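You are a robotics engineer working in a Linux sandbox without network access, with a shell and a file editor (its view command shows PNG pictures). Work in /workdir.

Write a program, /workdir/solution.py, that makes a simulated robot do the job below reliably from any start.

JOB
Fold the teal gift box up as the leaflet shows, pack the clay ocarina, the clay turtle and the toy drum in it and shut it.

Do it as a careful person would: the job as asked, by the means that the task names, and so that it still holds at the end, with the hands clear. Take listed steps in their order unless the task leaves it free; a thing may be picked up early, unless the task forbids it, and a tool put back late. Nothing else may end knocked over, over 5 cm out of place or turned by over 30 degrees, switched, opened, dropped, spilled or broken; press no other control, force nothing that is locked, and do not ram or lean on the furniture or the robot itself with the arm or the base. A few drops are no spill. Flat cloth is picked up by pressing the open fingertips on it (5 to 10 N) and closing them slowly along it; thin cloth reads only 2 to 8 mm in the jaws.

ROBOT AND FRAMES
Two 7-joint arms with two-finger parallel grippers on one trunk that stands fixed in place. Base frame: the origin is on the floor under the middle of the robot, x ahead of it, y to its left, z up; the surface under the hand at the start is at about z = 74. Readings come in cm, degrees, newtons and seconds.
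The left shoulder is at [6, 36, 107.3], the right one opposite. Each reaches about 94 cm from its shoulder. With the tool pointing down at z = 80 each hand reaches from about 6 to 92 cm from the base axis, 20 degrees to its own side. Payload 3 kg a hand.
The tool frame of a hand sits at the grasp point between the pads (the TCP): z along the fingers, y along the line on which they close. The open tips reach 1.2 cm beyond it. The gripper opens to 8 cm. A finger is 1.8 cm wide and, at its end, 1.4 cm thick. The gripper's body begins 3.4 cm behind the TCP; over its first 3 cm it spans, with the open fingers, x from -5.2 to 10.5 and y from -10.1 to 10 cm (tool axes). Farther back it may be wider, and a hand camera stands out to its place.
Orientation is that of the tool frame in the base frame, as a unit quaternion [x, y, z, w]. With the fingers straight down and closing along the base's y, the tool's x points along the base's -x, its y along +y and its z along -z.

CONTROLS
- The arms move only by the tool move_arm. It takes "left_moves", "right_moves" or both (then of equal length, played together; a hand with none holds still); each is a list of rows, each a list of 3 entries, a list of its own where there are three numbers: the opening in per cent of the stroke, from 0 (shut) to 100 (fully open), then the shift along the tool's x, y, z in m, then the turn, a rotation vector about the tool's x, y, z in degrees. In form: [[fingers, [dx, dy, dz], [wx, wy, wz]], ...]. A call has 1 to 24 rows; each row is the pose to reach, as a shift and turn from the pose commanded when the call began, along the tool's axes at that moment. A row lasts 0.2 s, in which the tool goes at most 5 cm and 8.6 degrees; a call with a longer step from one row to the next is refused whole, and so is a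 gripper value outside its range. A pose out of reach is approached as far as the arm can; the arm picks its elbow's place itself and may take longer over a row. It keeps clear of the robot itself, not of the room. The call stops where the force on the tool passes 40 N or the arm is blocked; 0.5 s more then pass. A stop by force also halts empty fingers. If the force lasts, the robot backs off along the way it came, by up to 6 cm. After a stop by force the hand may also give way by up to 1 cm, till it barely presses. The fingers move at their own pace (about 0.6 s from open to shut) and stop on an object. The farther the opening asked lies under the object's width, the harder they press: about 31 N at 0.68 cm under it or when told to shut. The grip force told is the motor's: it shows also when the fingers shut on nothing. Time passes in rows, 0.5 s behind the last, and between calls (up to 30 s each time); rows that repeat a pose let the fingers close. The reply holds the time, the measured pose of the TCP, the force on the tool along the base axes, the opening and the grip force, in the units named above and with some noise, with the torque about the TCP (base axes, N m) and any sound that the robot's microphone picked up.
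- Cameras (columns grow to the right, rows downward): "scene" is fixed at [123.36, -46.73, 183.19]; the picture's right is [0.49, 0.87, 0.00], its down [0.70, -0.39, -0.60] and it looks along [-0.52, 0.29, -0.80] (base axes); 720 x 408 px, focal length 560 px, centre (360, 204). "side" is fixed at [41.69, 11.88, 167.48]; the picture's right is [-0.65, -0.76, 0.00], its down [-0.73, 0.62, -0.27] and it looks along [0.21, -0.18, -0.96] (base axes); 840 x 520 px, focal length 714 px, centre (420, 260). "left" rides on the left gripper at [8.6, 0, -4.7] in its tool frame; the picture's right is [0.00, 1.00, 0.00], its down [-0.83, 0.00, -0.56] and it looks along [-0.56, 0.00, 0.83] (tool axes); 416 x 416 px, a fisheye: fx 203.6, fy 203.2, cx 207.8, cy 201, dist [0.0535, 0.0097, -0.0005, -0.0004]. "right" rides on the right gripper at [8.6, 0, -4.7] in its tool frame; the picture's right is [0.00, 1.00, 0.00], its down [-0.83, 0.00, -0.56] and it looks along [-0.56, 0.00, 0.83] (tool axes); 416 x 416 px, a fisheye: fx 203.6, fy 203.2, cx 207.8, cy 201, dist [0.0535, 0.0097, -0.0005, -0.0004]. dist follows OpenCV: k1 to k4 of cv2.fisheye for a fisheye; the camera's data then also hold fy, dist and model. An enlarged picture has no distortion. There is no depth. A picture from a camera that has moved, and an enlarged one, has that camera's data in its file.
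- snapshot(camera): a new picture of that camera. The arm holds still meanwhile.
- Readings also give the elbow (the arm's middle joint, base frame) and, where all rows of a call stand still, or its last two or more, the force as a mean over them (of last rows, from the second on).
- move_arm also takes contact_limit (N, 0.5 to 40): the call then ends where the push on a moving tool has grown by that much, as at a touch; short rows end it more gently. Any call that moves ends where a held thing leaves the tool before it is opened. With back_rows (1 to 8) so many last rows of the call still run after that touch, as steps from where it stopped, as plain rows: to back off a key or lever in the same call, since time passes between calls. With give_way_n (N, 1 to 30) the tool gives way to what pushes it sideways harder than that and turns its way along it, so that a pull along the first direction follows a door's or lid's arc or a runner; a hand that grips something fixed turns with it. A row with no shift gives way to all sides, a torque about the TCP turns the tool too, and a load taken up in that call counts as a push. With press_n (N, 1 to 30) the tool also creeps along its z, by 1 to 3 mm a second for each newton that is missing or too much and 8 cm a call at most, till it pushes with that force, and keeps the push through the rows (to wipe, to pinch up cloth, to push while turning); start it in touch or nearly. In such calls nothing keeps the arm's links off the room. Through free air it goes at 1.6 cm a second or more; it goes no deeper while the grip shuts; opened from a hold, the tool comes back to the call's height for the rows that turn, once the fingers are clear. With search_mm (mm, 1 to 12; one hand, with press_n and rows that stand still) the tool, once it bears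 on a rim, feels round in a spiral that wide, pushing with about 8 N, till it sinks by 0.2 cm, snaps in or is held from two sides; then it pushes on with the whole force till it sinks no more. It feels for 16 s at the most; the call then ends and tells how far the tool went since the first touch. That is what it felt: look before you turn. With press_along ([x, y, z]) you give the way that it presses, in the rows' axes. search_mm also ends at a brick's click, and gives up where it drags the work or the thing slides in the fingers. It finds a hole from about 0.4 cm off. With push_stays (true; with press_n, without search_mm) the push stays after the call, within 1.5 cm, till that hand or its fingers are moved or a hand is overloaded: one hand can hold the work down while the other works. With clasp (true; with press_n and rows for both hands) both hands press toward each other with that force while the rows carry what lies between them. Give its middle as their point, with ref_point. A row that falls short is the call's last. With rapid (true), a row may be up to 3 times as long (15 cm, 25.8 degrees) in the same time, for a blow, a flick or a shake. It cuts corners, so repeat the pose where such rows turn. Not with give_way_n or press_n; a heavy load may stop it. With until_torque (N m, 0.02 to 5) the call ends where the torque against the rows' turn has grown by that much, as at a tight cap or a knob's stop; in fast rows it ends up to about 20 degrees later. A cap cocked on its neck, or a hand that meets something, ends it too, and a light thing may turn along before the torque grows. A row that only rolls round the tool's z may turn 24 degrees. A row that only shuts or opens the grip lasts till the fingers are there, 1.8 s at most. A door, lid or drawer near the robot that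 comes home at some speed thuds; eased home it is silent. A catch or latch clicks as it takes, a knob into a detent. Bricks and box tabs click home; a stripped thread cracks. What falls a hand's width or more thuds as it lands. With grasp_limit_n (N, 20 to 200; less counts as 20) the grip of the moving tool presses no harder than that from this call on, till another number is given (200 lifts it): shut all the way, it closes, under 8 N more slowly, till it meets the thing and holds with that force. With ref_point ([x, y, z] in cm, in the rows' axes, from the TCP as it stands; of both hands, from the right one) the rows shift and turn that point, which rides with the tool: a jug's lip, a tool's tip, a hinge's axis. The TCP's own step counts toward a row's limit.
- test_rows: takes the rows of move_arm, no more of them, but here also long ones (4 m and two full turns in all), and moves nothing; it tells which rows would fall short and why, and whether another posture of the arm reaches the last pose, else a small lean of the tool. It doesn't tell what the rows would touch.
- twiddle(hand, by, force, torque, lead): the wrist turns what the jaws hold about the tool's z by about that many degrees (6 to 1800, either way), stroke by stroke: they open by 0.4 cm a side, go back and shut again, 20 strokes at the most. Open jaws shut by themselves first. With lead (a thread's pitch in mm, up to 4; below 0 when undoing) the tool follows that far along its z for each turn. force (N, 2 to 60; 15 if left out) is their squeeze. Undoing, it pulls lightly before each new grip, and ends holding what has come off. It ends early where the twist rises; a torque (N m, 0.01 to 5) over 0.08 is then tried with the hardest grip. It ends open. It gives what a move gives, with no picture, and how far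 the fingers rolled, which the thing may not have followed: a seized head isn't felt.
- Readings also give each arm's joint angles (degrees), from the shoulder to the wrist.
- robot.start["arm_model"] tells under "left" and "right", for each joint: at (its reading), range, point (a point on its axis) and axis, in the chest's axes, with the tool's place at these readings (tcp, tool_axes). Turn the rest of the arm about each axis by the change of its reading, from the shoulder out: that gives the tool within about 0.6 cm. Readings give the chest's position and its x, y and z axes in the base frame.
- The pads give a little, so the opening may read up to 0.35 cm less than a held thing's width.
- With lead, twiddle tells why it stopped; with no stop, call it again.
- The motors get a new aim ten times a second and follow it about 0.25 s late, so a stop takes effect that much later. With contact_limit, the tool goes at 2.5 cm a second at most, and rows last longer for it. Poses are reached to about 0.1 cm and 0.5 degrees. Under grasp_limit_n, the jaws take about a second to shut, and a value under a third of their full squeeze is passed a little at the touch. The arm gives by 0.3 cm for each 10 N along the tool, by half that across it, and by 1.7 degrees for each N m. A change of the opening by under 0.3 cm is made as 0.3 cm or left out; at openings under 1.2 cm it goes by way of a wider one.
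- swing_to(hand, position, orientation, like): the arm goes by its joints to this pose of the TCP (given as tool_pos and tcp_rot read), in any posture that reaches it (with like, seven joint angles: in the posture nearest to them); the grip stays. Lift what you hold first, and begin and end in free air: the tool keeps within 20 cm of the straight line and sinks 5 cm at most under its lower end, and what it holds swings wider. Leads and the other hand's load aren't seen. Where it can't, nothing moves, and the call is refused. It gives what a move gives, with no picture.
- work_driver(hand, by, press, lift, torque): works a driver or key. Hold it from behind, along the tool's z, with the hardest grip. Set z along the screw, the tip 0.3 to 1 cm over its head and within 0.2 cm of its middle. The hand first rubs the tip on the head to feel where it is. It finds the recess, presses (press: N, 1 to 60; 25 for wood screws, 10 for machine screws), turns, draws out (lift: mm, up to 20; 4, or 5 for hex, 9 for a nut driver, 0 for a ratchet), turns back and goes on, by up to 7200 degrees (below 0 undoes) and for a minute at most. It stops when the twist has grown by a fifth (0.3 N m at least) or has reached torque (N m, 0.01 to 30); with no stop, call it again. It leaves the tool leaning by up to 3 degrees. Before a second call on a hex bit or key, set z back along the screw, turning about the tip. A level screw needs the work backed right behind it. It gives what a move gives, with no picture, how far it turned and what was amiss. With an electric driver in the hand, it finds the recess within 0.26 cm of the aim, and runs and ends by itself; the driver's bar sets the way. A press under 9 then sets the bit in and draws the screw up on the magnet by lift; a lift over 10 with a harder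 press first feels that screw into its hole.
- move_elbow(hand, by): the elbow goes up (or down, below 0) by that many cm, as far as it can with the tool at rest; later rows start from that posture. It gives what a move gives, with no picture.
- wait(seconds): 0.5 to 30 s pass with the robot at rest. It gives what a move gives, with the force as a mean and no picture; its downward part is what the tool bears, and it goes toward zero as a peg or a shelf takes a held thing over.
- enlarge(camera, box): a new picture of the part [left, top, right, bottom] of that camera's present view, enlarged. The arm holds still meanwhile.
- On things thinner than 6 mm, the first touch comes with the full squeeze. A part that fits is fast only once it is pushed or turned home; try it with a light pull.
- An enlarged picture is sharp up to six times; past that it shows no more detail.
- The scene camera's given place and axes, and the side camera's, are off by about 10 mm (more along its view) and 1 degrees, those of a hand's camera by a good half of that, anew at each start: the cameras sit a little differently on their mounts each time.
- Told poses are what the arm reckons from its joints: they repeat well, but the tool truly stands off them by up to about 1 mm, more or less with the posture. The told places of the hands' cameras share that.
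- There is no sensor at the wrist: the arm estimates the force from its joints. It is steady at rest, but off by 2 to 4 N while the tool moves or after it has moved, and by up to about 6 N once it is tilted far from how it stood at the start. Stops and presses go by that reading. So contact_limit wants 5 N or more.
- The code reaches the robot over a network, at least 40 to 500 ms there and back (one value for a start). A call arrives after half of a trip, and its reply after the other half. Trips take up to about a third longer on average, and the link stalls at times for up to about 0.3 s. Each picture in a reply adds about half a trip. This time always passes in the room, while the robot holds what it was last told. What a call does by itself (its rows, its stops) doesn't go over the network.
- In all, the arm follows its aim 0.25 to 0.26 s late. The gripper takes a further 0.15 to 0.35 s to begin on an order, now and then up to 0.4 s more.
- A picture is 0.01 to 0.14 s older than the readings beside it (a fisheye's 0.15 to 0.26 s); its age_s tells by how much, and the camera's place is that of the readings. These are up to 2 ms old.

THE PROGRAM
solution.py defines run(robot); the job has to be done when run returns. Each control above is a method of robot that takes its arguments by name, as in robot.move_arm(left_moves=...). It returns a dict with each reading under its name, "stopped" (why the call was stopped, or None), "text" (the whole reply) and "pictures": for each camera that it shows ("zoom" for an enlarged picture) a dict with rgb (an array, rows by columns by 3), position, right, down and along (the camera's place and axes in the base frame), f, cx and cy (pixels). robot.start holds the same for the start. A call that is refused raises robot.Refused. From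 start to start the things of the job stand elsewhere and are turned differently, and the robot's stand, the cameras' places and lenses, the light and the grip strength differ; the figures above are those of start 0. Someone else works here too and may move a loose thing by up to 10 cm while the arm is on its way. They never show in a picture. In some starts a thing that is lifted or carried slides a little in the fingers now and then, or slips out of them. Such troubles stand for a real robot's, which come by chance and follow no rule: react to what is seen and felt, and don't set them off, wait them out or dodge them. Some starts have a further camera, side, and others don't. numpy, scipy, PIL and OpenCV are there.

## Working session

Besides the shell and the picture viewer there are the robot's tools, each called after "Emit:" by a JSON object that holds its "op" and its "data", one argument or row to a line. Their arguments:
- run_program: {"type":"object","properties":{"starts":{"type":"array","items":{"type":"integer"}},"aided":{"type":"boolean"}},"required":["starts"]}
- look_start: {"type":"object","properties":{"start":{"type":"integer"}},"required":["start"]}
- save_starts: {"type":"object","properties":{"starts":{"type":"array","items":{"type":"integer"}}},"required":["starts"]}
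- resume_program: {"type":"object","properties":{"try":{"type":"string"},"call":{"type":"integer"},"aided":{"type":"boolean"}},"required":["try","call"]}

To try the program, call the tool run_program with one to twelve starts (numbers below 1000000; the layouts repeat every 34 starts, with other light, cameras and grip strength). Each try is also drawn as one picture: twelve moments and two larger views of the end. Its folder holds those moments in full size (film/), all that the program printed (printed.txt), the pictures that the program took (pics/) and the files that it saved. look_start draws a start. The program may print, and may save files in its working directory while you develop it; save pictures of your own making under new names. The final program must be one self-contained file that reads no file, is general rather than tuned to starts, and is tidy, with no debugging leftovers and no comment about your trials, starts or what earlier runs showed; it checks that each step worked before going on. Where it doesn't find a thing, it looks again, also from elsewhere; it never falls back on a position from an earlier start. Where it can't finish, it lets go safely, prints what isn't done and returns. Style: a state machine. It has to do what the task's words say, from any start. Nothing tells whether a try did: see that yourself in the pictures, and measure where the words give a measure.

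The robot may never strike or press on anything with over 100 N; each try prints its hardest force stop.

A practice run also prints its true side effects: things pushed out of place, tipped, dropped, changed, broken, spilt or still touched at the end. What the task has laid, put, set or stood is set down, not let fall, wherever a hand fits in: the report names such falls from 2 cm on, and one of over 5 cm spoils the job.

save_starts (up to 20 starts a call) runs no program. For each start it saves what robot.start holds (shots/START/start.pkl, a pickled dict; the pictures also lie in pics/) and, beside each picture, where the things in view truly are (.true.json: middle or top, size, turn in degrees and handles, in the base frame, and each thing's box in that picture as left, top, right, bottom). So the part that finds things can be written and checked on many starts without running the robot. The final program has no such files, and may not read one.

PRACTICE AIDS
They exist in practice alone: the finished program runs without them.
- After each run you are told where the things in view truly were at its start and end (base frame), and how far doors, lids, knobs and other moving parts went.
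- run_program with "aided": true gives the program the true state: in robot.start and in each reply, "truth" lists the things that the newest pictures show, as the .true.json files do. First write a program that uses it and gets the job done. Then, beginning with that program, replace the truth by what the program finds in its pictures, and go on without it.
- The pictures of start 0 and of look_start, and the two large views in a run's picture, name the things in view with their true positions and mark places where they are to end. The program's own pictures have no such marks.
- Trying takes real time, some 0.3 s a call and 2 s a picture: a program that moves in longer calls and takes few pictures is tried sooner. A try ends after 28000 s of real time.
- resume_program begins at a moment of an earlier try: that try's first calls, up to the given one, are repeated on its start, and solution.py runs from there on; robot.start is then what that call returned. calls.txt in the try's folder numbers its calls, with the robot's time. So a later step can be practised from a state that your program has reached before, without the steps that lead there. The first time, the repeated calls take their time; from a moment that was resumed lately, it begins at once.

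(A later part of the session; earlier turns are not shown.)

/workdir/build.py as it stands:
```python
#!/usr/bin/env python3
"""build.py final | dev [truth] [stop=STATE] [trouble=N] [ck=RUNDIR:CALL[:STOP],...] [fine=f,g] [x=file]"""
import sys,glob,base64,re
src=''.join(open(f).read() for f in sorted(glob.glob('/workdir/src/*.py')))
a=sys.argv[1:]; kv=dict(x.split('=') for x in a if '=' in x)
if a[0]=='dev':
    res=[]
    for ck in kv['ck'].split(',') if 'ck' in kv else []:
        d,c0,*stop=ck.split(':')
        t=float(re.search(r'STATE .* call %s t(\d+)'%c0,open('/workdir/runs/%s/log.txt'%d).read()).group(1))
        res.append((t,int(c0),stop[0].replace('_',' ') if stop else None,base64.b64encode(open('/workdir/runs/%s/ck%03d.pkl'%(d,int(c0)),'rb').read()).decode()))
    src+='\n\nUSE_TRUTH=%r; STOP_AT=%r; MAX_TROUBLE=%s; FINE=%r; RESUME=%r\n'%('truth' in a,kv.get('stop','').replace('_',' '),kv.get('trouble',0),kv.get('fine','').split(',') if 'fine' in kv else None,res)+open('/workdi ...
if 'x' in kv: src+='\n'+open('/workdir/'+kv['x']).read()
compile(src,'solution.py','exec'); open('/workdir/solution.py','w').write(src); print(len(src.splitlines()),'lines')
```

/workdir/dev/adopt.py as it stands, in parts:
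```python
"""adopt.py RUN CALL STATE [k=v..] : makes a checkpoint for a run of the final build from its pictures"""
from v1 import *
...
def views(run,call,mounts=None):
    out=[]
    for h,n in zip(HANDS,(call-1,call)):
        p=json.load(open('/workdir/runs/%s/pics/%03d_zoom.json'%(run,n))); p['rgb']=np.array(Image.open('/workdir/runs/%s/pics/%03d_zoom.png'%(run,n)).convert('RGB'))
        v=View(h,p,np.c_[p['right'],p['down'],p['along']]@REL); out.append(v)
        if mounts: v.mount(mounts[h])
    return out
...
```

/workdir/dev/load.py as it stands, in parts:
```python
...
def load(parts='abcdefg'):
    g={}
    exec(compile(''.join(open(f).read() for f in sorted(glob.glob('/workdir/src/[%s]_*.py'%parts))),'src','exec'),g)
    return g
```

```bash
cd /workdir/dev; python3 - <<'E'
s=open('adopt.py').read()
s=s.replace("""        p=json.load(open('/workdir/runs/%s/pics/%03d_zoom.json'%(run,n))); p['rgb']=np.array(Image.open('/workdir/runs/%s/pics/%03d_zoom.png'%(run,n)).convert('RGB'))
""","""        e=[int(l.split()[0]) for l in open('/workdir/runs/%s/calls.txt'%run) if 'enlarge' in l]; f=sorted(glob.glob('/workdir/runs/%s/pics/*_zoom.png'%run))[e.index(n)]
        p=json.load(open(f[:-3]+'json')); p['rgb']=np.array(Image.open(f).convert('RGB'))
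""")
open('adopt.py','w').write(s)
E
(python3 adopt.py 085_start124 348 shut; python3 adopt.py 085_start124 339 shut;  python3 adopt.py 085_start124 373 shut back_wall=65 lid=22; python3 adopt.py 085_start124 390 shut back_wall=40 lid=30;  python3 adopt.py 085_start124 414 shut back_wall=20 lid=50
python3 adopt.py 085_start121 216 wings left_wing=0 right_wing=0;  python3 adopt.py 085_start121 247 wings right_wing=0
python3 adopt.py 085_start122 211 wings left_wing=0 right_wing=0; python3 adopt.py 085_start122 332 pack; python3 adopt.py 085_start134 210 back_wall left_wing=0 right_wing=0 back_wall=0; python3 adopt.py 085_start134 182 back_wall left_wing=0 right_wing=0 back_wall=0 flap=0) 2>&1 | tail -14 | cut -c1-260
```

```text
[56.53 -7.37 89.73] 0.048 {'back wall': 25, 'lid': 1, 'flap': 48, 'left wing': 98, 'right wing': 96} {'clay ocarina': array([-2.18,  0.97]), 'clay turtle': array([ 2.81, -1.92]), 'toy drum': array([3.68, 2.49])}
[ 61.14 -16.7   89.97] 0.047 {'back wall': 25, 'lid': 1, 'flap': 48, 'left wing': 97, 'right wing': 97} {'clay ocarina': array([-2.17,  0.89]), 'clay turtle': array([ 2.77, -1.87]), 'toy drum': array([3.48, 2.53])}
[55.73 -7.48 91.15] 0.071 {'back wall': 48, 'lid': 39, 'flap': 47, 'left wing': 66, 'right wing': 105} {'clay ocarina': array([-2.15,  0.63]), 'clay turtle': array([ 2.59, -2.29]), 'toy drum': array([3.76, 2.3 ])}
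[55.87 -7.58  7.43] 0.530 {'back wall': 63, 'lid': 22, 'flap': 5, 'left wing': 95, 'right wing': 82} {'clay ocarina': array([-0.05, -2.23]), 'clay turtle': array([3.7 , 2.15]), 'toy drum': array([-0.85,  3.8 ])}
[57.1  -6.91 90.33] 0.052 {'back wall': 11, 'lid': 53, 'flap': 51, 'left wing': 99, 'right wing': 97} {'clay ocarina': array([-2.19,  0.8 ]), 'clay turtle': array([ 2.63, -2.18]), 'toy drum': array([3.7 , 2.57])}
[61.4  -9.84 88.93] 0.036 {'back wall': 24, 'lid': 2, 'flap': 46, 'left wing': 0, 'right wing': 0} {'clay ocarina': array([ 11.56, -12.96]), 'clay turtle': array([17.11,  5.39]), 'toy drum': array([17.49, 12.82])}
[61.39 -9.88 88.66] 0.041 {'back wall': 24, 'lid': 2, 'flap': 47, 'left wing': 96, 'right wing': 1} {'clay ocarina': array([ 11.65, -12.89]), 'clay turtle': array([17.13,  5.46]), 'toy drum': array([17.47, 12.89])}
[61.25 -1.71 89.59] 0.037 {'back wall': 0, 'lid': 0, 'flap': 42, 'left wing': -1, 'right wing': -1} {'clay ocarina': array([ 14.22, -27.55]), 'clay turtle': array([14.23, -5.01]), 'toy drum': array([14.6 ,  9.66])}
[62.16 -2.1  80.03] 0.049 {'back wall': 29, 'lid': 0, 'flap': 48, 'left wing': 96, 'right wing': 95} {'clay ocarina': array([ 19.1 , -32.69]), 'clay turtle': array([15.11, -1.71]), 'toy drum': array([13.03, 12.88])}
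[61.26 -1.5  89.54] 0.041 {'back wall': 0, 'lid': 0, 'flap': 42, 'left wing': 0, 'right wing': 0} {'clay ocarina': array([14.35,  7.7 ]), 'clay turtle': array([  7.25, -11.88]), 'toy drum': array([14.78,  0.55])}
[61.09 -1.3  90.39] 0.041 {'back wall': 0, 'lid': 0, 'flap': 4, 'left wing': 0, 'right wing': 1} {'clay ocarina': array([14.25,  7.32]), 'clay turtle': array([  6.88, -12.13]), 'toy drum': array([14.57,  0.2 ])}
```

```bash
cd /workdir; ./build.py dev trouble=1 ck=085_start124:348,085_start121:247:pack,085_start134:182:wings fine=lift_edge_x
```

```text
1797 lines
```

Emit:
{"op": "resume_program", "data": {
  "try": "085_start124",
  "call": 348,
  "aided": true
}}

```text
start 124: the program ran to its end; ended at 792 s after 26 calls; force stops 0; side effects: none; picture: runs/086_start124/film.png
truly, at the start (base frame, cm): teal gift box middle [69.8, -14.3, 74.1], turned 92.0 degrees; clay ocarina middle [83.7, 5.3, 75.1], turned 147.0 degrees; teal gift box inside top [69.7, -14.3, 74.3], turned 92.0 degrees; clay turtle middle [61.6, 4.7, 75.1], turned 1.0 degrees; toy drum middle [44.4, 2.0, 75.1], turned 168.0 degrees; leaflet middle [55.9, 23.6, 87.3], turned -2.0 degrees; teal gift box left lid wing middle [50.8, -24.0, 74.1], turned to 0.0 degrees (shut 90.0, open 0.0); teal gift box left back ear middle [60.4, -24.8, 74.1], turned to 0.0 degrees (shut 90.0, open 0.0); teal gift box lid middle [50.9, -14.8, 74.1], turned to 0.0 degrees (shut 90.0, open 0.0); teal gift box back wall middle [60.1, -14.6, 74.1], turned to -0.0 degrees (shut 90.0, open 0.0); teal gift box left side middle [70.1, -24.5, 74.1], turned to -0.0 degrees (shut 90.0, open 0.0); teal gift box lid flap middle [42.2, -15.1, 74.1], turned to 0.0 degrees (shut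 90.0, open 0.0); teal gift box right lid wing middle [50.4, -5.7, 74.1], turned to 0.0 degrees (shut 90.0, open 0.0); teal gift box right back ear middle [59.9, -4.4, 74.1], turned to 0.0 degrees (shut 90.0, open 0.0); teal gift box left front ear middle [79.8, -24.3, 74.1], turned to -0.0 degrees (shut 90.0, open 0.0); teal gift box right side middle [69.6, -4.1, 74.1], turned to -0.0 degrees (shut 90.0, open 0.0)
truly, at the end (base frame, cm): teal gift box middle [57.0, -7.3, 74.1], turned 89.0 degrees; clay ocarina middle [55.9, -9.6, 75.4], turned -98.0 degrees; teal gift box inside top [56.8, -7.3, 74.3], turned 89.0 degrees; clay turtle middle [59.2, -5.2, 75.4], turned -90.0 degrees; toy drum middle [54.5, -3.6, 75.4], turned 158.0 degrees; leaflet middle [55.9, 23.5, 87.3], turned -2.0 degrees; teal gift box left lid wing middle [56.5, -14.4, 77.1], turned to 92.9 degrees (shut 90.0, open 0.0); teal gift box right lid wing middle [56.6, -0.2, 77.1], turned to 92.1 degrees (shut 90.0, open 0.0); teal gift box left side middle [56.9, -15.0, 76.7], turned to 90.4 degrees (shut 90.0, open 0.0); teal gift box right side middle [57.1, 0.3, 76.7], turned to 90.2 degrees (shut 90.0, open 0.0); teal gift box lid middle [56.3, -7.3, 79.1], turned to 93.9 degrees (shut 90.0, open 0.0); teal gift box left back ear middle [50.1, -12.0, 76.7], turned to 89.5 degrees (shut 90.0, open 0.0); teal gift box wall top middle [63.8, -7.4, 79.3], turned to 82.5 degrees (shut 90.0, open 0.0); teal gift box right back ear middle [50.2, -2.5, 76.7], turned to 89.5 degrees (shut 90.0, open 0.0); teal gift box left front ear middle [63.8, -12.1, 76.7], turned to 89.6 degrees (shut 90.0, open 0.0); teal gift box right front ear middle [63.9, -2.7, 76.7], turned to 89.6 degrees (shut 90.0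, open 0.0)
truly, parts that move: teal gift box left lid wing turns from 90 (shut) to 0 (open) degrees: 0 at the start, 0 to 171.9 on the way, 92.9 at the end; teal gift box left back ear turns from 90 (shut) to 0 (open) degrees: 0 at the start, -47 to 164.7 on the way, 89.5 at the end; teal gift box lid turns from 90 (shut) to 0 (open) degrees: 0 at the start, -0.8 to 93.9 on the way, 93.9 at the end; teal gift box back wall turns from 90 (shut) to 0 (open) degrees: -0 at the start, -0.3 to 90.5 on the way, 86.6 at the end; teal gift box left side turns from 90 (shut) to 0 (open) degrees: -0 at the start, -0 to 152.5 on the way, 90.4 at the end; teal gift box lid flap turns from 90 (shut) to 0 (open) degrees: 0 at the start, 0 to 100.1 on the way, 85.9 at the end; teal gift box right lid wing turns from 90 (shut) to 0 (open) degrees: 0 at the start, 0 to 170.7 on the way, 92.1 at the end; teal gift box right back ear turns from 90 (shut) to 0 (open) degrees: 0 at the start, -39.6 to 162.6 on the way, 89.5 at the end
The box is folded, packed and shut.
```

Emit:
{"op": "resume_program", "data": {
  "try": "085_start121",
  "call": 247,
  "aided": true
}}

```text
start 121: the program ran to its end; ended at 622 s after 32 calls; force stops 0; side effects: none; picture: runs/087_start121/film.png
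truly, at the start (base frame, cm): teal gift box middle [60.6, -15.6, 74.1], turned 65.0 degrees; clay ocarina middle [74.8, 1.7, 75.1], turned 136.0 degrees; teal gift box inside top [60.5, -15.6, 74.3], turned 65.0 degrees; clay turtle middle [56.4, 7.9, 75.1], turned 87.0 degrees; toy drum middle [48.9, 7.9, 75.1], turned -38.0 degrees; leaflet middle [58.5, 22.9, 87.3], turned 0.0 degrees; teal gift box left side middle [56.3, -24.9, 74.1], turned to -0.0 degrees (shut 90.0, open 0.0); teal gift box left back ear middle [47.5, -20.8, 74.1], turned to 0.0 degrees (shut 90.0, open 0.0); teal gift box left front ear middle [65.1, -29.0, 74.1], turned to -0.0 degrees (shut 90.0, open 0.0); teal gift box back wall middle [51.8, -11.5, 74.1], turned to -0.0 degrees (shut 90.0, open 0.0); teal gift box front wall middle [69.4, -19.8, 74.1], turned to -0.0 degrees (shut 90.0, open 0.0); teal gift box left lid wing middle [39.3, -15.7, 74.1], turned to 0.0 degrees (shut 90.0, open 0.0); teal gift box wall top middle [72.0, -21.0, 74.1], turned to -0.0 degrees (shut 90.0, open 0.0); teal gift box right back ear middle [56.2, -2.3, 74.1], turned to 0.0 degrees (shut 90.0, open 0.0); teal gift box lid middle [43.5, -7.6, 74.1], turned to 0.0 degrees (shut 90.0, open 0.0); teal gift box inner wall middle [74.6, -22.2, 74.1], turned to -0.0 degrees (shut 90.0, open 0.0)
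truly, at the end (base frame, cm): teal gift box middle [61.4, -9.7, 74.1], turned 89.0 degrees; clay ocarina middle [74.8, 1.7, 75.1], turned 136.0 degrees; teal gift box inside top [61.3, -9.7, 74.3], turned 89.0 degrees; clay turtle middle [56.4, 7.9, 75.1], turned 87.0 degrees; toy drum middle [48.9, 7.9, 75.1], turned -38.0 degrees; teal gift box right lid wing middle [44.4, -2.3, 81.1], turned to 93.8 degrees (shut 90.0, open 0.0); teal gift box left lid wing middle [44.1, -16.4, 81.1], turned to 93.9 degrees (shut 90.0, open 0.0); leaflet middle [58.5, 22.9, 87.3], turned 0.0 degrees; teal gift box right back ear middle [54.5, -4.8, 76.7], turned to 85.3 degrees (shut 90.0, open 0.0); teal gift box left back ear middle [54.3, -14.4, 76.7], turned to 85.7 degrees (shut 90.0, open 0.0); teal gift box lid flap middle [37.1, -9.2, 84.1], turned to 48.0 degrees (shut 90.0, open 0.0); teal gift box right side middle [61.6, -2.1, 76.7], turned to 90.5 degrees (shut 90.0, open 0.0); teal gift box left side middle [61.3, -17.3, 76.7], turned to 90.7 degrees (shut 90.0, open 0.0); teal gift box lid middle [43.7, -9.4, 79.2], turned to -0.3 degrees (shut 90.0, open 0.0); teal gift box back wall middle [52.0, -9.5, 75.3], turned to 25.8 degrees (shut 90.0, open 0.0); teal gift box wall top middle [68.3, -9.9, 79.3], turned to 83.7 degrees (shut 90.0, open 0.0)
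truly, parts that move: teal gift box left side turns from 90 (shut) to 0 (open) degrees: -0 at the start, -0 to 151.2 on the way, 90.7 at the end; teal gift box left back ear turns from 90 (shut) to 0 (open) degrees: 0 at the start, -42.9 to 162.9 on the way, 85.7 at the end; teal gift box left front ear turns from 90 (shut) to 0 (open) degrees: -0 at the start, -42.9 to 163.1 on the way, 89.6 at the end; teal gift box back wall turns from 90 (shut) to 0 (open) degrees: -0 at the start, -0.6 to 89.5 on the way, 25.8 at the end; teal gift box front wall turns from 90 (shut) to 0 (open) degrees: -0 at the start, -0 to 90.5 on the way, 89.5 at the end; teal gift box left lid wing turns from 90 (shut) to 0 (open) degrees: 0 at the start, 0 to 171.9 on the way, 93.9 at the end; teal gift box wall top turns from 90 (shut) to 0 (open) degrees: -0 at the start, -0 to 98.1 on the way, 83.7 at the end; teal gift box right back ear turns from 90 (shut) to 0 (open) degrees: 0 at the start, -44.2 to 161.9 on the way, 85.3 at the end
The box is folded, packed and shut.
```

Emit:
{"op": "resume_program", "data": {
  "try": "085_start134",
  "call": 182,
  "aided": true
}}

```text
start 134: the program ran to its end; ended at 560 s after 44 calls; force stops 1, the hardest at 40 N; side effects: none; picture: runs/088_start134/film.png
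truly, at the start (base frame, cm): teal gift box middle [62.4, -11.9, 74.1], turned 68.0 degrees; clay ocarina middle [53.5, 12.7, 75.1], turned -72.0 degrees; teal gift box inside top [62.2, -11.8, 74.3], turned 68.0 degrees; clay turtle middle [72.9, 5.3, 75.1], turned -174.0 degrees; toy drum middle [60.9, 13.1, 75.1], turned -83.0 degrees; leaflet middle [60.5, 28.2, 87.3], turned 2.0 degrees; teal gift box left side middle [58.5, -21.3, 74.1], turned to -0.0 degrees (shut 90.0, open 0.0); teal gift box left back ear middle [49.6, -17.7, 74.1], turned to 0.0 degrees (shut 90.0, open 0.0); teal gift box left front ear middle [67.5, -25.0, 74.1], turned to -0.0 degrees (shut 90.0, open 0.0); teal gift box left lid wing middle [41.1, -13.1, 74.1], turned to 0.0 degrees (shut 90.0, open 0.0); teal gift box back wall middle [53.4, -8.2, 74.1], turned to -0.0 degrees (shut 90.0, open 0.0); teal gift box front wall middle [71.4, -15.6, 74.1], turned to -0.0 degrees (shut 90.0, open 0.0); teal gift box wall top middle [74.1, -16.7, 74.1], turned to -0.0 degrees (shut 90.0, open 0.0); teal gift box lid middle [44.9, -4.7, 74.1], turned to 0.0 degrees (shut 90.0, open 0.0); teal gift box inner wall middle [76.7, -17.7, 74.1], turned to 0.0 degrees (shut 90.0, open 0.0); teal gift box right side middle [66.2, -2.4, 74.1], turned to -0.0 degrees (shut 90.0, open 0.0)
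truly, at the end (base frame, cm): teal gift box middle [62.8, -1.8, 74.2], turned 89.0 degrees; clay ocarina middle [53.5, 12.7, 75.1], turned -72.0 degrees; teal gift box inside top [62.6, -1.8, 74.3], turned 89.0 degrees; clay turtle middle [73.0, 5.3, 75.1], turned -174.0 degrees; toy drum middle [60.9, 13.1, 75.1], turned -83.0 degrees; leaflet middle [60.5, 28.2, 87.3], turned 2.0 degrees; teal gift box left back ear middle [55.8, -6.4, 76.6], turned to 87.4 degrees (shut 90.0, open 0.0); teal gift box right back ear middle [55.9, 3.1, 76.6], turned to 87.7 degrees (shut 90.0, open 0.0); teal gift box left side middle [62.7, -9.4, 76.7], turned to 91.2 degrees (shut 90.0, open 0.0); teal gift box right side middle [62.9, 5.8, 76.7], turned to 91.3 degrees (shut 90.0, open 0.0); teal gift box right lid wing middle [43.7, 7.6, 74.2], turned to 0.1 degrees (shut 90.0, open 0.0); teal gift box left lid wing middle [43.4, -10.6, 74.2], turned to 0.2 degrees (shut 90.0, open 0.0); teal gift box back wall middle [53.0, -1.6, 74.2], turned to 0.0 degrees (shut 90.0, open 0.0); teal gift box wall top middle [69.6, -1.9, 79.3], turned to 85.6 degrees (shut 90.0, open 0.0); teal gift box left front ear middle [69.5, -6.5, 76.6], turned to 89.6 degrees (shut 90.0, open 0.0); teal gift box right front ear middle [69.7, 2.8, 76.6], turned to 89.6 degrees (shut 90.0, open 0.0)
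truly, parts that move: teal gift box left side turns from 90 (shut) to 0 (open) degrees: -0 at the start, -0 to 151.2 on the way, 91.2 at the end; teal gift box left back ear turns from 90 (shut) to 0 (open) degrees: 0 at the start, -42.6 to 164.5 on the way, 87.4 at the end; teal gift box left front ear turns from 90 (shut) to 0 (open) degrees: -0 at the start, -42.7 to 163.8 on the way, 89.6 at the end; teal gift box left lid wing turns from 90 (shut) to 0 (open) degrees: 0 at the start, 0 to 0.2 on the way, 0.2 at the end; teal gift box back wall turns from 90 (shut) to 0 (open) degrees: -0 at the start, -0.8 to 1.9 on the way, 0 at the end; teal gift box front wall turns from 90 (shut) to 0 (open) degrees: -0 at the start, -0 to 90.5 on the way, 89.5 at the end; teal gift box wall top turns from 90 (shut) to 0 (open) degrees: -0 at the start, -0 to 98.4 on the way, 85.6 at the end; teal gift box lid turns from 90 (shut) to 0 (open) degrees: 0 at the start, -0.1 to 0.1 on the way, -0 at the end
Trouble with back wall: stopped in row 10 (right hand): the force on the tool passed its limit at 40 N (the readings are from after the stop); the commanded pose is now the measured one
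```

```bash
cd /workdir; cut -c1-200 runs/086_start124/log.txt | grep -v -E "views_from|rise/|resync|^FULL|TOYS"; echo; cut -c1-250 runs/088_start134/log.txt | grep -v -E "views_from|rise/|resync|TOYS" | tail -22
```

```text
STATE shut call 348 t728
  349 t731 hold_tray/send  R(-12.27 -3.42 16.04|-1 -2 -1|8.0) rfe=90 iw=97 fw=90 lfe=90 hardest press of base, trunk or arm so far: 31 N
  350 t733 hold/send  R(-12.19 -3.43 6.14|-2 -2 0|8.0)  hardest press of base, trunk or arm so far: 31 N
  351 t734 touch/send*  R(-12.16 -3.45 5.52|-2 -1 -0|8.0)  hardest press of base, trunk or arm so far: 31 N
  352 t736 press/send  R(-12.12 -3.51 5.39|-4 4 15|8.0) 
  353 t738 swing_lid/send  L(2.98 28.58 18.96|-1 -1 0|2.0)  hardest press of base, trunk or arm so far: 31 N
  354 t739 swing_lid/send  L(2.99 27.11 10.99|1 0 0|2.0) f=52 hardest press of base, trunk or arm so far: 31 N
  355 t744 swing_lid/send  L(3.01 11.41 19.27|-0 -1 2|3.4) rbe=89 f=65 l=6 bw=74 hardest press of base, trunk or arm so far: 31 N
  356 t748 swing_lid/send  L(3.01 0.79 16.90|-0 0 1|3.7) f=61 l=27 hardest press of base, trunk or arm so far: 31 N
  357 t749 swing_lid/send  R(-18.75 -5.97 8.28|-2 -3 -2|8.0) lbe=90 bw=90 hardest press of base, trunk or arm so far: 31 N
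  358 t753 swing_lid/send  L(2.98 -3.71 13.13|-1 -1 1|3.7) f=66 l=50 hardest press of base, trunk or arm so far: 31 N
  359 t756 swing_lid/send  R(-26.07 1.96 13.91|-2 -2 -1|8.0)  hardest press of base, trunk or arm so far: 31 N
AJAR? 143 0.171
AJAR? 25 0.682
  361 t762 tuck_flap/send  R(-0.05 10.08 4.03|-3 -3 -0|8.0) box 0.1 0.3 t0  hardest press of base, trunk or arm so far: 31 N
  362 t764 tuck_flap/send  R(-0.02 8.14 4.13|-3 3 -1|8.0) f=69 hardest press of base, trunk or arm so far: 31 N
  363 t768 tuck_flap/send  L(3.06 -4.04 9.06|-1 -6 3|3.2) f=98 l=68 hardest press of base, trunk or arm so far: 31 N
  364 t769 tuck_flap/send  L(3.01 -4.48 7.13|-1 -4 2|3.2) f=100 l=76 hardest press of base, trunk or arm so far: 31 N
  365 t772 tuck_flap/send  L(2.93 -5.49 7.69|-1 -1 0|4.7) box 0.1 -0.5 t0 MOVED ocarina 0.7 0.0 MOVED turtle 0.9 0.1 MOVED drum 0.7 0.1 f=93 l=82 bw=87 hardest press of base, trunk or arm so far: 31 N
  366 t775 tuck_flap/send  R(-20.01 13.93 13.98|-2 -3 -1|8.0) box 0.1 -0.5 t0  hardest press of base, trunk or arm so far: 31 N
  367 t779 press_lid/send  L(2.97 -5.66 5.38|-2 -2 1|4.7) box 0.1 -0.5 t0 f=86 l=94 hardest press of base, trunk or arm so far: 31 N
  368 t780 press_lid/send  L(2.94 -5.65 6.90|-2 -1 1|4.7) box 0.1 -0.5 t0  hardest press of base, trunk or arm so far: 31 N
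  371 t787 swing left [-1.5, 8.9, 31.9, 114.8, -5.3, 57.9, -57.5] [15.4, 7.9, 14.4, 114.8, -2.1, 57.7, -59.7] 
  372 t791 swing right [-66.6, 64.2, 102.1, 121.6, -61.8, 85.9, -33.1] [-1.2, -1.9, 16.2, 126.9, 0.5, 54.9, -74.9] 
LOOK 374 (57.1 -7.3 89.4) mis 0.059 cpu 0.3 err 0.03 0.13 0.4 bw=87/87 l=93/94 f=60/86 lw=98/92 rw=96/93
STATE shut call 374 t791
## The box is folded, packed and shut.
END t791 rw=93 lw=92 rbe=90 lbe=90 f=86 rs=90 ls=90 l=94 bw=87 wt=82 rfe=90 iw=97 fw=90 lfe=90

  206 t512 swing left [-16.9, -8.2, 42.8, 131.5, 6.8, 54.7, -68.1] [10.5, -6.2, 16.0, 131.5, 2.0, 54.4, -64.6] 
  207 t517 swing right [-81.7, 24.2, 109.4, 132.1, -26.4, 59.5, -46.6] [22.7, -7.6, 1.0, 133.4, 0.1, 54.1, -66.8] 
LOOK 209 (61.3 -1.5 90.1) mis 0.040 cpu 0.3 err -0.23 0.04 0.1 bw=-1/-0 l=1/0 f=43/46 lw=-0/0 rw=0/0
STATE back wall call 209 t517
  210 t522 hold_tray/send  R(-12.34 -3.40 15.99|-1 1 0|8.0) fw=90
  211 t524 hold/send  R(-12.25 -3.39 6.13|1 -0 -1|8.0) 
  212 t526 touch/send*  R(-12.24 -3.40 5.52|-0 0 -1|8.0) 
  213 t527 press/send  R(-12.21 -3.52 5.39|-1 6 15|7.9) 
  214 t533 push_ears/send  L(0.01 12.07 2.78|1 1 1|6.2) 
  215 t535 push_ears/send  L(-0.06 5.49 2.82|0 2 -1|6.1) rbe=124 lbe=126
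  216 t538 push_ears/send  L(0.04 12.03 12.03|1 0 -1|6.2) rbe=88 lbe=88
  217 t543 raise_back/send  L(2.95 26.60 1.67|1 -0 1|7.9) 
FULL "time_s: 546.5\nleft_tool_pos: [35.12, 1.7, 76.99]\nleft_tcp_rot: [0.705, 0.705, -0.06, 0.06]\nleft_contact_force: [0.1, 0.8, -0.3]\nleft_torque: [-0.08, 0.2, 0.16]\nleft_opening: 3.04\nleft_grasp_force: 0.4\nleft_joint angles: [25.9, 24.7, 18.2
  218 t546 raise_back/send*  L(2.99 26.21 1.76|1 -0 -0|3.0) box -0.2 -0.7 t0 f=50 stopped in row 10 (right hand): the force on the tool passed its limit at 40 N (the readings are from after the stop); the commanded pose is now the m
## Trouble with back wall: stopped in row 10 (right hand): the force on the tool passed its limit at 40 N (the readings are from after the stop); the commanded pose is now the measured one
  219 t548 free/send  L(2.93 26.18 4.75|1 -1 0|1.0) box -0.3 -1.5 t0 f=46
  220 t550 free/send  R(-12.24 -3.64 8.32|1 -1 -1|8.0) box -0.3 -1.5 t0 
  223 t556 swing left [-14.7, -3.1, 40.0, 127.4, 2.4, 55.0, -66.2] [1.1, -2.6, 24.4, 127.4, 1.3, 55.0, -65.3] 
  224 t558 swing right [19.3, -4.3, 3.4, 129.6, 0.0, 54.6, -67.4] [7.2, -4.5, 15.3, 129.7, 1.2, 54.6, -68.2] 
LOOK 226 (62.8 -1.6 89.4) mis 0.040 cpu 0.3 err -0.21 -0.04 0.4 bw=-0/0 l=1/-0 f=42/46 lw=-0/0 rw=1/0
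STOPPED
END t558 rbe=87 lbe=88 rs=91 ls=91 rw=0 lw=0 bw=0 l=-0 wt=86 lfe=90 f=46 rfe=90 iw=94 fw=90
```

```bash
cd /workdir; grep -B7 -A2 "^FULL" runs/079_start66/log.txt | cut -c1-260; sed -n '248,277p' runs/085_start121/calls.txt | awk '{printf "%s:%s ", $1,$2}'; echo; sed -n '216,247p' runs/085_start121/calls.txt | awk '{printf "%s:%s%s ", $1,$2,substr($4,1,1)}'; echo; sed -n '255,317p' runs/085_start122/calls.txt | awk '{printf "%s:%s%s ", $1,$2,substr($4,1,1)}'
```

```text
  225 t557 fold_wing/send  L(14.82 20.31 3.90|-1 1 1|0.0) box -0.2 0.9 t27  q [3.7, 20.1, 26.9, 151.1, -10.2, 6.5, -51.5] [-5.9, 31.3, 29.7, 143.3, -53.5, 10.7, -17.0]
  226 t559 swing left elbow [3.7, 20.1, 26.9, 151.1, -10.2, 6.5, -51.5] [-22.1, 29.0, 44.8, 146.9, -54.0, 14.4, -19.2]  
  227 t562 fold_wing/send  L(14.88 20.27 4.02|-1 0 1|0.0) box -0.2 0.9 t27  q [3.8, 20.2, 26.9, 146.7, -31.5, 17.6, 59.4] [-5.9, 31.4, 29.7, 143.2, -53.5, 10.7, -17.0]
  228 t564 lift_edge/send  L(13.81 20.27 1.47|-1 1 1|0.0) box -0.2 0.9 t27 
  229 t566 touch/send  L(13.58 20.15 0.35|0 1 2|0.0) box -0.2 0.9 t27 
  230 t569 touch/send*  L(13.65 20.17 0.00|-0 -1 2|0.0) box -0.2 0.9 t27 
  231 t570 lift_edge/send  L(13.50 20.18 0.03|-0 -1 1|0.0) box -0.2 0.9 t27 
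FULL "time_s: 571.4\nleft_tool_pos: [41.03, 8.16, 75.24]\nleft_tcp_rot: [0.002, 1.0, 0.0, 0.0]\nleft_contact_force: [-0.2, 0.4, 1.4]\nleft_torque: [0.08, -0.23, 0.07]\nleft_opening: 0.0\nleft_grasp_force: 0.1\nleft_joint angles: [10.9, 28.3, 20.2, 141.8, -40.0
  232 t571 touch/send*  L(13.11 20.19 -0.01|0 0 1|0.0) box -0.2 0.9 t27  stopped in row 4 (left hand): the force on the tool passed its limit at 40 N (the readings are from after the stop); the commanded pose is now the mea
## Trouble with wings: stopped in row 4 (left hand): the force on the tool passed its limit at 40 N (the readings are from after the stop); the commanded pose is now the measured one
248:554.5 249:556.3 250:560.4 251:561.8 252:562.6 253:564.3 254:565.8 255:569.1 256:571.3 257:574.4 258:575.9 259:577.5 260:580.1 261:581.2 262:583.4 263:584.3 264:585.2 265:589.1 266:590.4 267:594.1 268:599.5 269:601.6 270:602.9 271:604.1 272:605.4 273:607.3 274:609.7 275:613.9 276:614.0 277:614.3 
216:484.0e 217:486.0s 218:487.3s 219:491.4m 220:493.0m 221:493.9m 222:495.5m 223:496.9m 224:500.2m 225:501.8m 226:504.9m 227:506.3m 228:508.0m 229:510.7m 230:511.6m 231:513.6m 232:514.5m 233:515.4m 234:519.3m 235:520.6m 236:524.3m 237:529.8m 238:533.0m 239:535.7m 240:538.1m 241:541.6m 242:542.6m 243:544.6m 244:547.3s 245:551.5s 246:551.6e 247:551.9e 
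255:593.1e 256:595.0s 257:597.2s 258:601.4m 259:603.0m 260:604.2m 261:605.8m 262:607.4m 263:610.8m 264:612.7m 265:615.9m 266:617.5m 267:619.5m 268:622.3m 269:623.3m 270:625.7m 271:626.6m 272:627.6m 273:631.6m 274:633.0m 275:636.8m 276:642.3m 277:645.7m 278:648.5m 279:650.3m 280:654.2m 281:655.2m 282:657.3m 283:661.0s 284:665.0s 285:665.2e 286:665.7e 287:668.0s 288:669.9s 289:674.1m 290:675.6m 291:676.6m 292:678.3m 293:679.9m 294:683.3m 295:685.3m 296:688.5m 297:690.1m 298:691.9m 299:694.3m 300:695.3m 301:696.8m 302:697.8m 303:699.6m 304:700.5m 305:704.5m 306:705.9m 307:709.7m 308:715.3m 309:717.5m 310:718.9m 311:720.2m 312:722.0m 313:724.0m 314:727.7s 315:731.8s 316:732.1e 317:732.5e 
```

```bash
cd /workdir; grep "^FULL" runs/088_start134/log.txt | sed 's/\\n/ | /g' | cut -c1-1500; grep "^FULL" runs/079_start66/log.txt | sed 's/\\n/ | /g' | cut -c1-1500; cut -c1-230 runs/087_start121/log.txt | grep -E "fold_wing|push_over|press/|elbow"; echo; for r in runs/0{65,68,75,79}_* runs/08[1-4]_*; do grep -m1 "hardest press" $r/log.txt | cut -c1-200 | sed "s|^|$(basename $r) |"; done
```

```text
FULL "time_s: 546.5 | left_tool_pos: [35.12, 1.7, 76.99] | left_tcp_rot: [0.705, 0.705, -0.06, 0.06] | left_contact_force: [0.1, 0.8, -0.3] | left_torque: [-0.08, 0.2, 0.16] | left_opening: 3.04 | left_grasp_force: 0.4 | left_joint angles: [25.9, 24.7, 18.2, 148.5, -10.9, 1.4, -37.0] | left_elbow: [23.18, 24.81, 132.71] | right_tool_pos: [65.51, -13.73, 80.57] | right_tcp_rot: [0.985, 0.004, -0.171, -0.015] | right_contact_force: [1.2, 0.5, -2.9] | right_torque: [-0.09, 0.21, 0.02] | right_opening: 7.97 | right_grasp_force: 0.1 | right_joint angles: [15.2, 45.4, 4.0, 88.8, 5.4, 64.2, -165.1] | right_elbow: [33.1, -28.0, 123.6] | left joints allow a turn about the tool's z of: [220.0, -210.0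] | chest position: [0.02, 0.02, 107.3] | chest axes: [[1.0, 0.0001, 0.0], [-0.0001, 1.0, -0.0001], [0.0, 0.0001, 1.0]] | stops so far: 1, the hardest at 40 N | stopped in row 10 (right hand): the force on the tool passed its limit at 40 N (the readings are from after the stop); the commanded pose is now the measured one"
FULL "time_s: 571.4 | left_tool_pos: [41.03, 8.16, 75.24] | left_tcp_rot: [0.002, 1.0, 0.0, 0.0] | left_contact_force: [-0.2, 0.4, 1.4] | left_torque: [0.08, -0.23, 0.07] | left_opening: 0.0 | left_grasp_force: 0.1 | left_joint angles: [10.9, 28.3, 20.2, 141.8, -40.0, 14.7, 67.8] | left_elbow: [26.81, 29.12, 131.49] | right_tool_pos: [41.5, -9.78, 75.62] | right_tcp_rot: [-0.703, 0.708, 0.041, 0.042] | right_contact_force: [-1.6, -1.2, 5.6] | right_torque: [-0.11, 0.11, 0.07] | right_opening: 4.03 | right_grasp_force: 0.6 | right_joint angles: [-5.9, 31.2, 29.8, 143.4, -53.4, 10.8, -17.1] | right_elbow: [28.79, -34.21, 130.6] | left joints allow a turn about the tool's z of: [300.0, -130.0] | chest position: [0.04, 0.01, 107.28] | chest axes: [[1.0, 0.0, -0.0002], [0.0, 1.0, 0.0], [0.0002, 0.0, 1.0]] | stops so far: 1, the hardest at 40 N | stopped in row 4 (left hand): the force on the tool passed its limit at 40 N (the readings are from after the stop); the commanded pose is now the measured one"
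  251 t561 swing left elbow [18.6, 34.9, 25.3, 127.4, -15.7, 20.4, -36.4] [3.0, 41.5, 38.8, 125.4, -39.2, 25.6, -20.2]  
  254 t565 press/send  L(4.70 19.65 0.34|2 6 24|4.0) box 0.1 0.8 t26 
  255 t568 fold_wing/send  R(-14.86 20.15 3.90|-0 1 1|0.0) box 0.1 0.8 t26  q [9.9, 40.1, 31.8, 126.3, -45.7, 19.8, -13.1] [-8.0, 13.1, 27.5, 160.5, 28.9, 5.2, -98.7]
  256 t570 swing right elbow [-8.0, 13.1, 27.5, 160.5, 28.9, 5.2, -98.7] [-45.0, 22.1, 45.9, 158.2, -49.4, 8.8, -40.9]  
  257 t574 fold_wing/send  R(-14.89 20.21 4.01|-2 1 -1|0.0) box 0.1 0.8 t26  q [9.9, 40.1, 31.8, 126.3, -45.7, 19.8, -13.1] [-11.6, 12.8, 22.9, 159.2, -29.5, 10.1, 41.5]
  268 t594 push_over/send  R(-12.03 20.26 0.35|-2 0 0|0.0) box 0.1 0.7 t26 
  269 t599 push_over/send  R(-5.66 20.21 2.21|-5 -2 4|0.0) box 0.1 0.7 t26 rw=140
  270 t602 push_over/send  R(-4.86 20.19 0.62|-2 -1 7|0.0) box 0.1 0.7 t26 rw=172
  271 t605 push_over/send  R(-8.91 20.22 3.15|-0 -0 -1|0.0) box 0.1 0.7 t26 rw=94
  272 t607 fold_wing/send  R(-18.01 14.04 16.06|1 -0 -0|0.0) box 0.1 0.7 t26 rfe=90 q [10.0, 40.1, 31.7, 126.2, -45.7, 19.8, -13.1] [-93.4, 23.4, 100.8, 150.3, -37.1, 40.6, -50.4]

079_start54 FULL "time_s: 679.7\nleft_tool_pos: [88.39, 12.67, 78.87]\nleft_tcp_rot: [0.956, -0.199, 0.211, 0.039]\nleft_contact_force: [2.3, -0.1, 1.8]\nleft_torque: [0.16, 0.08, 0.01]\nleft_opening: 7.36\nleft_
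079_start94 FULL "time_s: 661.3\nleft_tool_pos: [89.47, 13.44, 76.99]\nleft_tcp_rot: [0.934, -0.225, 0.27, 0.063]\nleft_contact_force: [1.8, -0.2, -0.5]\nleft_torque: [0.08, -0.13, -0.16]\nleft_opening: 7.35\nlef
```

```bash
cd /workdir/runs/085_start124/pics; python3 - <<'E'
import cv2,numpy as np
n=[409,422,423,440,441,455,456,465]
im=[cv2.resize(cv2.imread('%03d_zoom.png'%k),(400,400)) for k in n]
cv2.imwrite('/workdir/v/a.png',np.vstack([np.hstack(im[:4]),np.hstack(im[4:])]))
E
sed -n '349,415p' ../calls.txt | awk '{printf "%s:%s%s ", $1,$2,substr($4,1,1)}'; sed -n 60,93p /workdir/src/c_box.py
```

```text
349:731.0m 350:732.9m 351:734.3m 352:735.8m 353:738.0m 354:739.3m 355:744.7m 356:748.3m 357:749.7m 358:752.9m 359:755.9m 360:756.1e 361:762.1m 362:763.7m 363:767.5m 364:769.2m 365:771.4m 366:772.7m 367:773.9m 368:775.0m 369:778.4m 370:779.7s 371:783.7s 372:783.8e 373:784.1e 374:788.9m 375:790.8m 376:792.3m 377:793.7m 378:795.6m 379:796.8m 380:800.3m 381:801.5m 382:804.0m 383:805.2m 384:806.5m 385:807.6m 386:811.1m 387:812.3s 388:813.6s 389:813.8e 390:814.0e 391:818.9m 392:820.7m 393:822.4m 394:823.9m 395:825.7m 396:827.0m 397:830.9m 398:832.8m 399:835.3m 400:836.5m 401:838.5m 402:839.6m 403:843.0m 404:843.1e 405:843.4e 406:848.1m 407:852.9m 408:854.8m 409:857.8m 410:859.3m 411:861.2m 412:864.7m 413:864.8e 414:865.1e 415:869.1m 

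class Box(Frame):
    """Where the box stands and how far each crease is folded."""

    def __init__(self, x, y, yaw, folds=None):
        super().__init__(x, y, yaw, mirror=sind(yaw) < 0)
        self.stand = vec(x, y, yaw)
        self.folds = {**dict.fromkeys(CREASES, 0.0), **(folds or {})}
        self.placed = {'base': (self.axes, self.world((0, 0, SKIN)))}
        for name in CREASES:
            parent, way, at, _ = PANELS[name]
            out, up, angle = vec(*unit(way), 0), vec(0, 0, 1), self.folds[name]
            turn = (np.eye(3) + (cosd(angle) - 1) * (np.outer(out, out) + np.outer(up, up))
                    + sind(angle) * (np.outer(up, out) - np.outer(out, up)))
            axes, origin = self.placed[parent]
            self.placed[name] = axes @ turn, origin + axes @ (out - turn @ out) * at

    def refolded(self, folds):
        return Box(*self.stand, {**self.folds, **folds})

    def lid_slope(self):
        return self.folds['back wall'] + self.folds['lid']

    def face(self, name, points, eye=None):
        """Points of the flat blank where that panel has them now: on the face turned to the eye, if given."""
        axes, origin = self.placed[name]
        lift = 0.0 if eye is None else SKIN * np.sign((eye - origin) @ axes[:, 2])
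        return origin + np.asarray(points, float) @ axes[:, :2].T + lift * axes[:, 2]

    def edges(self):
        return np.vstack([self.face(name, RIMS[name][0]) for name in PANELS])
```

View /workdir/v/a.png

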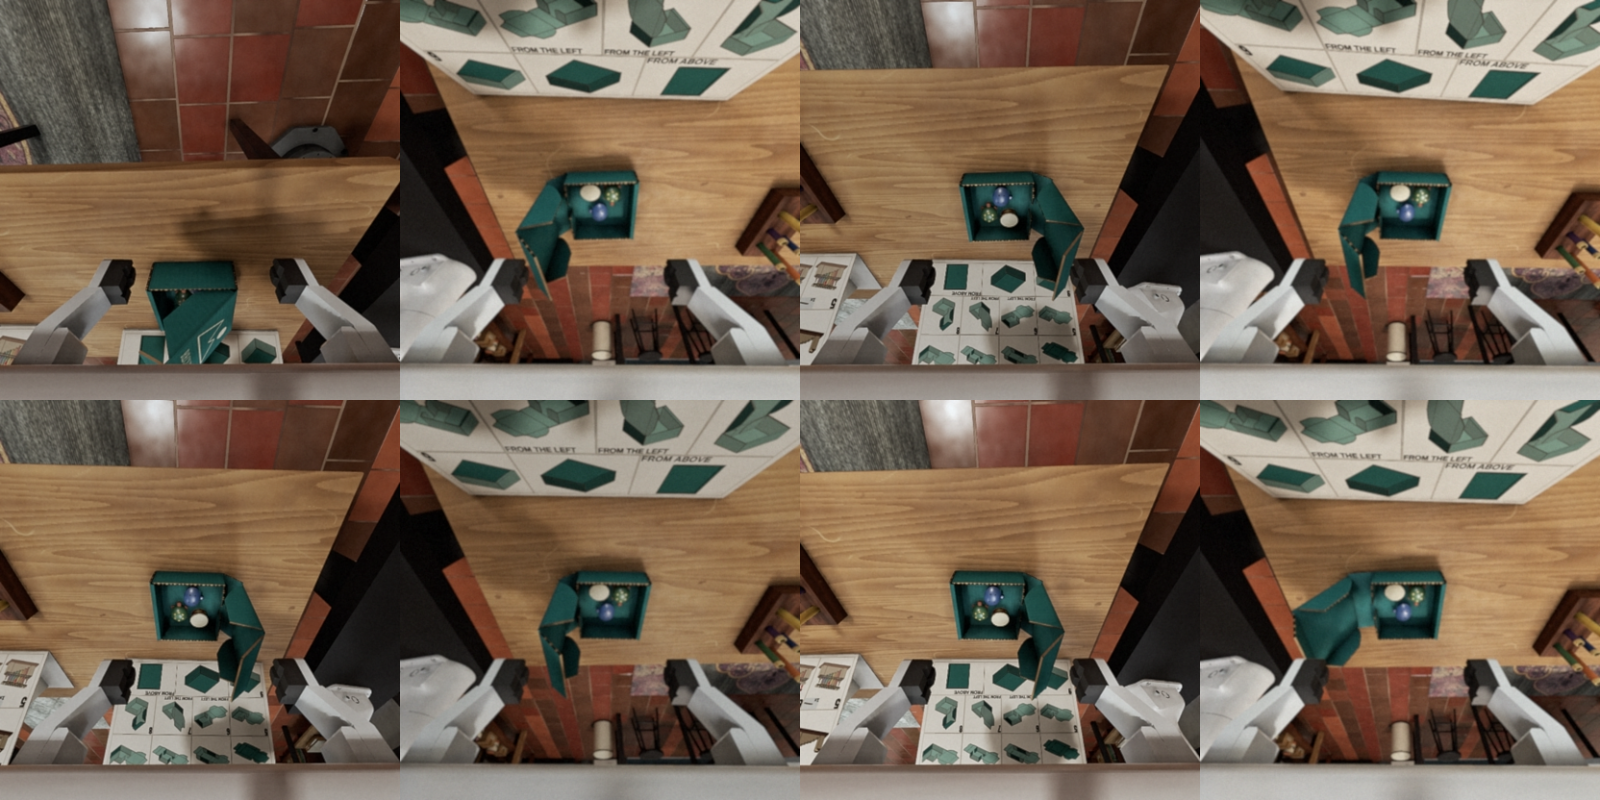

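```bash
cd /workdir; cat > solution.py <<'E'
def run(robot):
    open('start.txt','w').write(robot.start['text']+'\n'+repr([(t['name'],t.get('centre'),t.get('tilt'),t.get('now')) for t in robot.start.get('truth',[]) if t['name'] in ('teal gift box',) or 'wing' in t['name']]))
E
sed -n '233,254p' runs/085_start122/calls.txt | awk '{printf "%s:%s%s ", $1,$2,substr($4,1,1)}'
```

```text
233:549.7s 234:551.2s 235:555.4m 236:557.0m 237:558.1m 238:559.8m 239:561.3m 240:564.7m 241:566.6m 242:569.8m 243:571.5m 244:573.5m 245:576.3m 246:577.3m 247:578.8m 248:580.2m 249:581.6m 250:583.2m 251:586.8m 252:588.2s 253:592.4s 254:592.6e 
```

Emit:
{"op": "resume_program", "data": {
  "try": "085_start121",
  "call": 269,
  "aided": true
}}

```text
start 121: the program ran to its end; ended at 602 s after 0 calls; force stops 1, the hardest at 40 N; side effects: gift box lid is still touched; gift box left dust is still touched; picture: runs/089_start121/film.png
truly, at the start (base frame, cm): teal gift box middle [60.6, -15.6, 74.1], turned 65.0 degrees; clay ocarina middle [74.8, 1.7, 75.1], turned 136.0 degrees; teal gift box inside top [60.5, -15.6, 74.3], turned 65.0 degrees; clay turtle middle [56.4, 7.9, 75.1], turned 87.0 degrees; toy drum middle [48.9, 7.9, 75.1], turned -38.0 degrees; leaflet middle [58.5, 22.9, 87.3], turned 0.0 degrees; teal gift box left side middle [56.3, -24.9, 74.1], turned to -0.0 degrees (shut 90.0, open 0.0); teal gift box left back ear middle [47.5, -20.8, 74.1], turned to 0.0 degrees (shut 90.0, open 0.0); teal gift box left front ear middle [65.1, -29.0, 74.1], turned to -0.0 degrees (shut 90.0, open 0.0); teal gift box back wall middle [51.8, -11.5, 74.1], turned to -0.0 degrees (shut 90.0, open 0.0); teal gift box front wall middle [69.4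, -19.8, 74.1], turned to -0.0 degrees (shut 90.0, open 0.0); teal gift box left lid wing middle [39.3, -15.7, 74.1], turned to 0.0 degrees (shut 90.0, open 0.0); teal gift box wall top middle [72.0, -21.0, 74.1], turned to -0.0 degrees (shut 90.0, open 0.0); teal gift box right back ear middle [56.2, -2.3, 74.1], turned to 0.0 degrees (shut 90.0, open 0.0); teal gift box lid middle [43.5, -7.6, 74.1], turned to 0.0 degrees (shut 90.0, open 0.0); teal gift box inner wall middle [74.6, -22.2, 74.1], turned to -0.0 degrees (shut 90.0, open 0.0)
truly, at the end (base frame, cm): teal gift box middle [60.6, -9.8, 77.3], turned 89.0 degrees; clay ocarina middle [74.8, 1.7, 75.1], turned 136.0 degrees; teal gift box inside top [60.4, -9.8, 77.3], turned 89.0 degrees; clay turtle middle [56.4, 7.9, 75.1], turned 87.0 degrees; toy drum middle [48.9, 7.9, 75.1], turned -38.0 degrees; teal gift box left lid wing middle [42.0, -14.7, 74.5], turned to 170.4 degrees (shut 90.0, open 0.0); teal gift box right lid wing middle [42.2, -2.3, 76.1], turned to 93.8 degrees (shut 90.0, open 0.0); teal gift box lid middle [42.4, -9.4, 74.1], turned to -0.0 degrees (shut 90.0, open 0.0); teal gift box lid flap middle [34.3, -9.2, 75.7], turned to 48.1 degrees (shut 90.0, open 0.0); teal gift box back wall middle [51.6, -9.6, 74.1], turned to 25.8 degrees (shut 90.0, open 0.0); teal gift box right back ear middle [53.2, -4.9, 76.5], turned to 85.3 degrees (shut 90.0, open 0.0); teal gift box left back ear middle [53.1, -14.4, 76.5], turned to 85.8 degrees (shut 90.0, open 0.0); teal gift box right side middle [59.6, -2.2, 79.6], turned to 90.5 degrees (shut 90.0, open 0.0); teal gift box left side middle [59.3, -17.4, 79.6], turned to 90.7 degrees (shut 90.0, open 0.0); teal gift box inner wall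 middle [65.3, -9.9, 82.5], turned to 95.5 degrees (shut 90.0, open 0.0); teal gift box wall top middle [64.5, -9.9, 84.9], turned to 83.7 degrees (shut 90.0, open 0.0)
truly, parts that move: teal gift box left side turns from 90 (shut) to 0 (open) degrees: -0 at the start, -0 to 90.7 on the way, 90.7 at the end; teal gift box left back ear turns from 90 (shut) to 0 (open) degrees: 0 at the start, 0 to 85.8 on the way, 85.8 at the end; teal gift box left front ear turns from 90 (shut) to 0 (open) degrees: -0 at the start, -0 to -0 on the way, -0 at the end; teal gift box back wall turns from 90 (shut) to 0 (open) degrees: -0 at the start, -0 to 25.9 on the way, 25.8 at the end; teal gift box front wall turns from 90 (shut) to 0 (open) degrees: -0 at the start, -0 to -0 on the way, -0 at the end; teal gift box left lid wing turns from 90 (shut) to 0 (open) degrees: 0 at the start, 0 to 170.5 on the way, 170.4 at the end; teal gift box wall top turns from 90 (shut) to 0 (open) degrees: -0 at the start, -0 to 83.7 on the way, 83.7 at the end; teal gift box right back ear turns from 90 (shut) to 0 (open) degrees: 0 at the start, 0 to 85.3 on the way, 85.3 at the end
```

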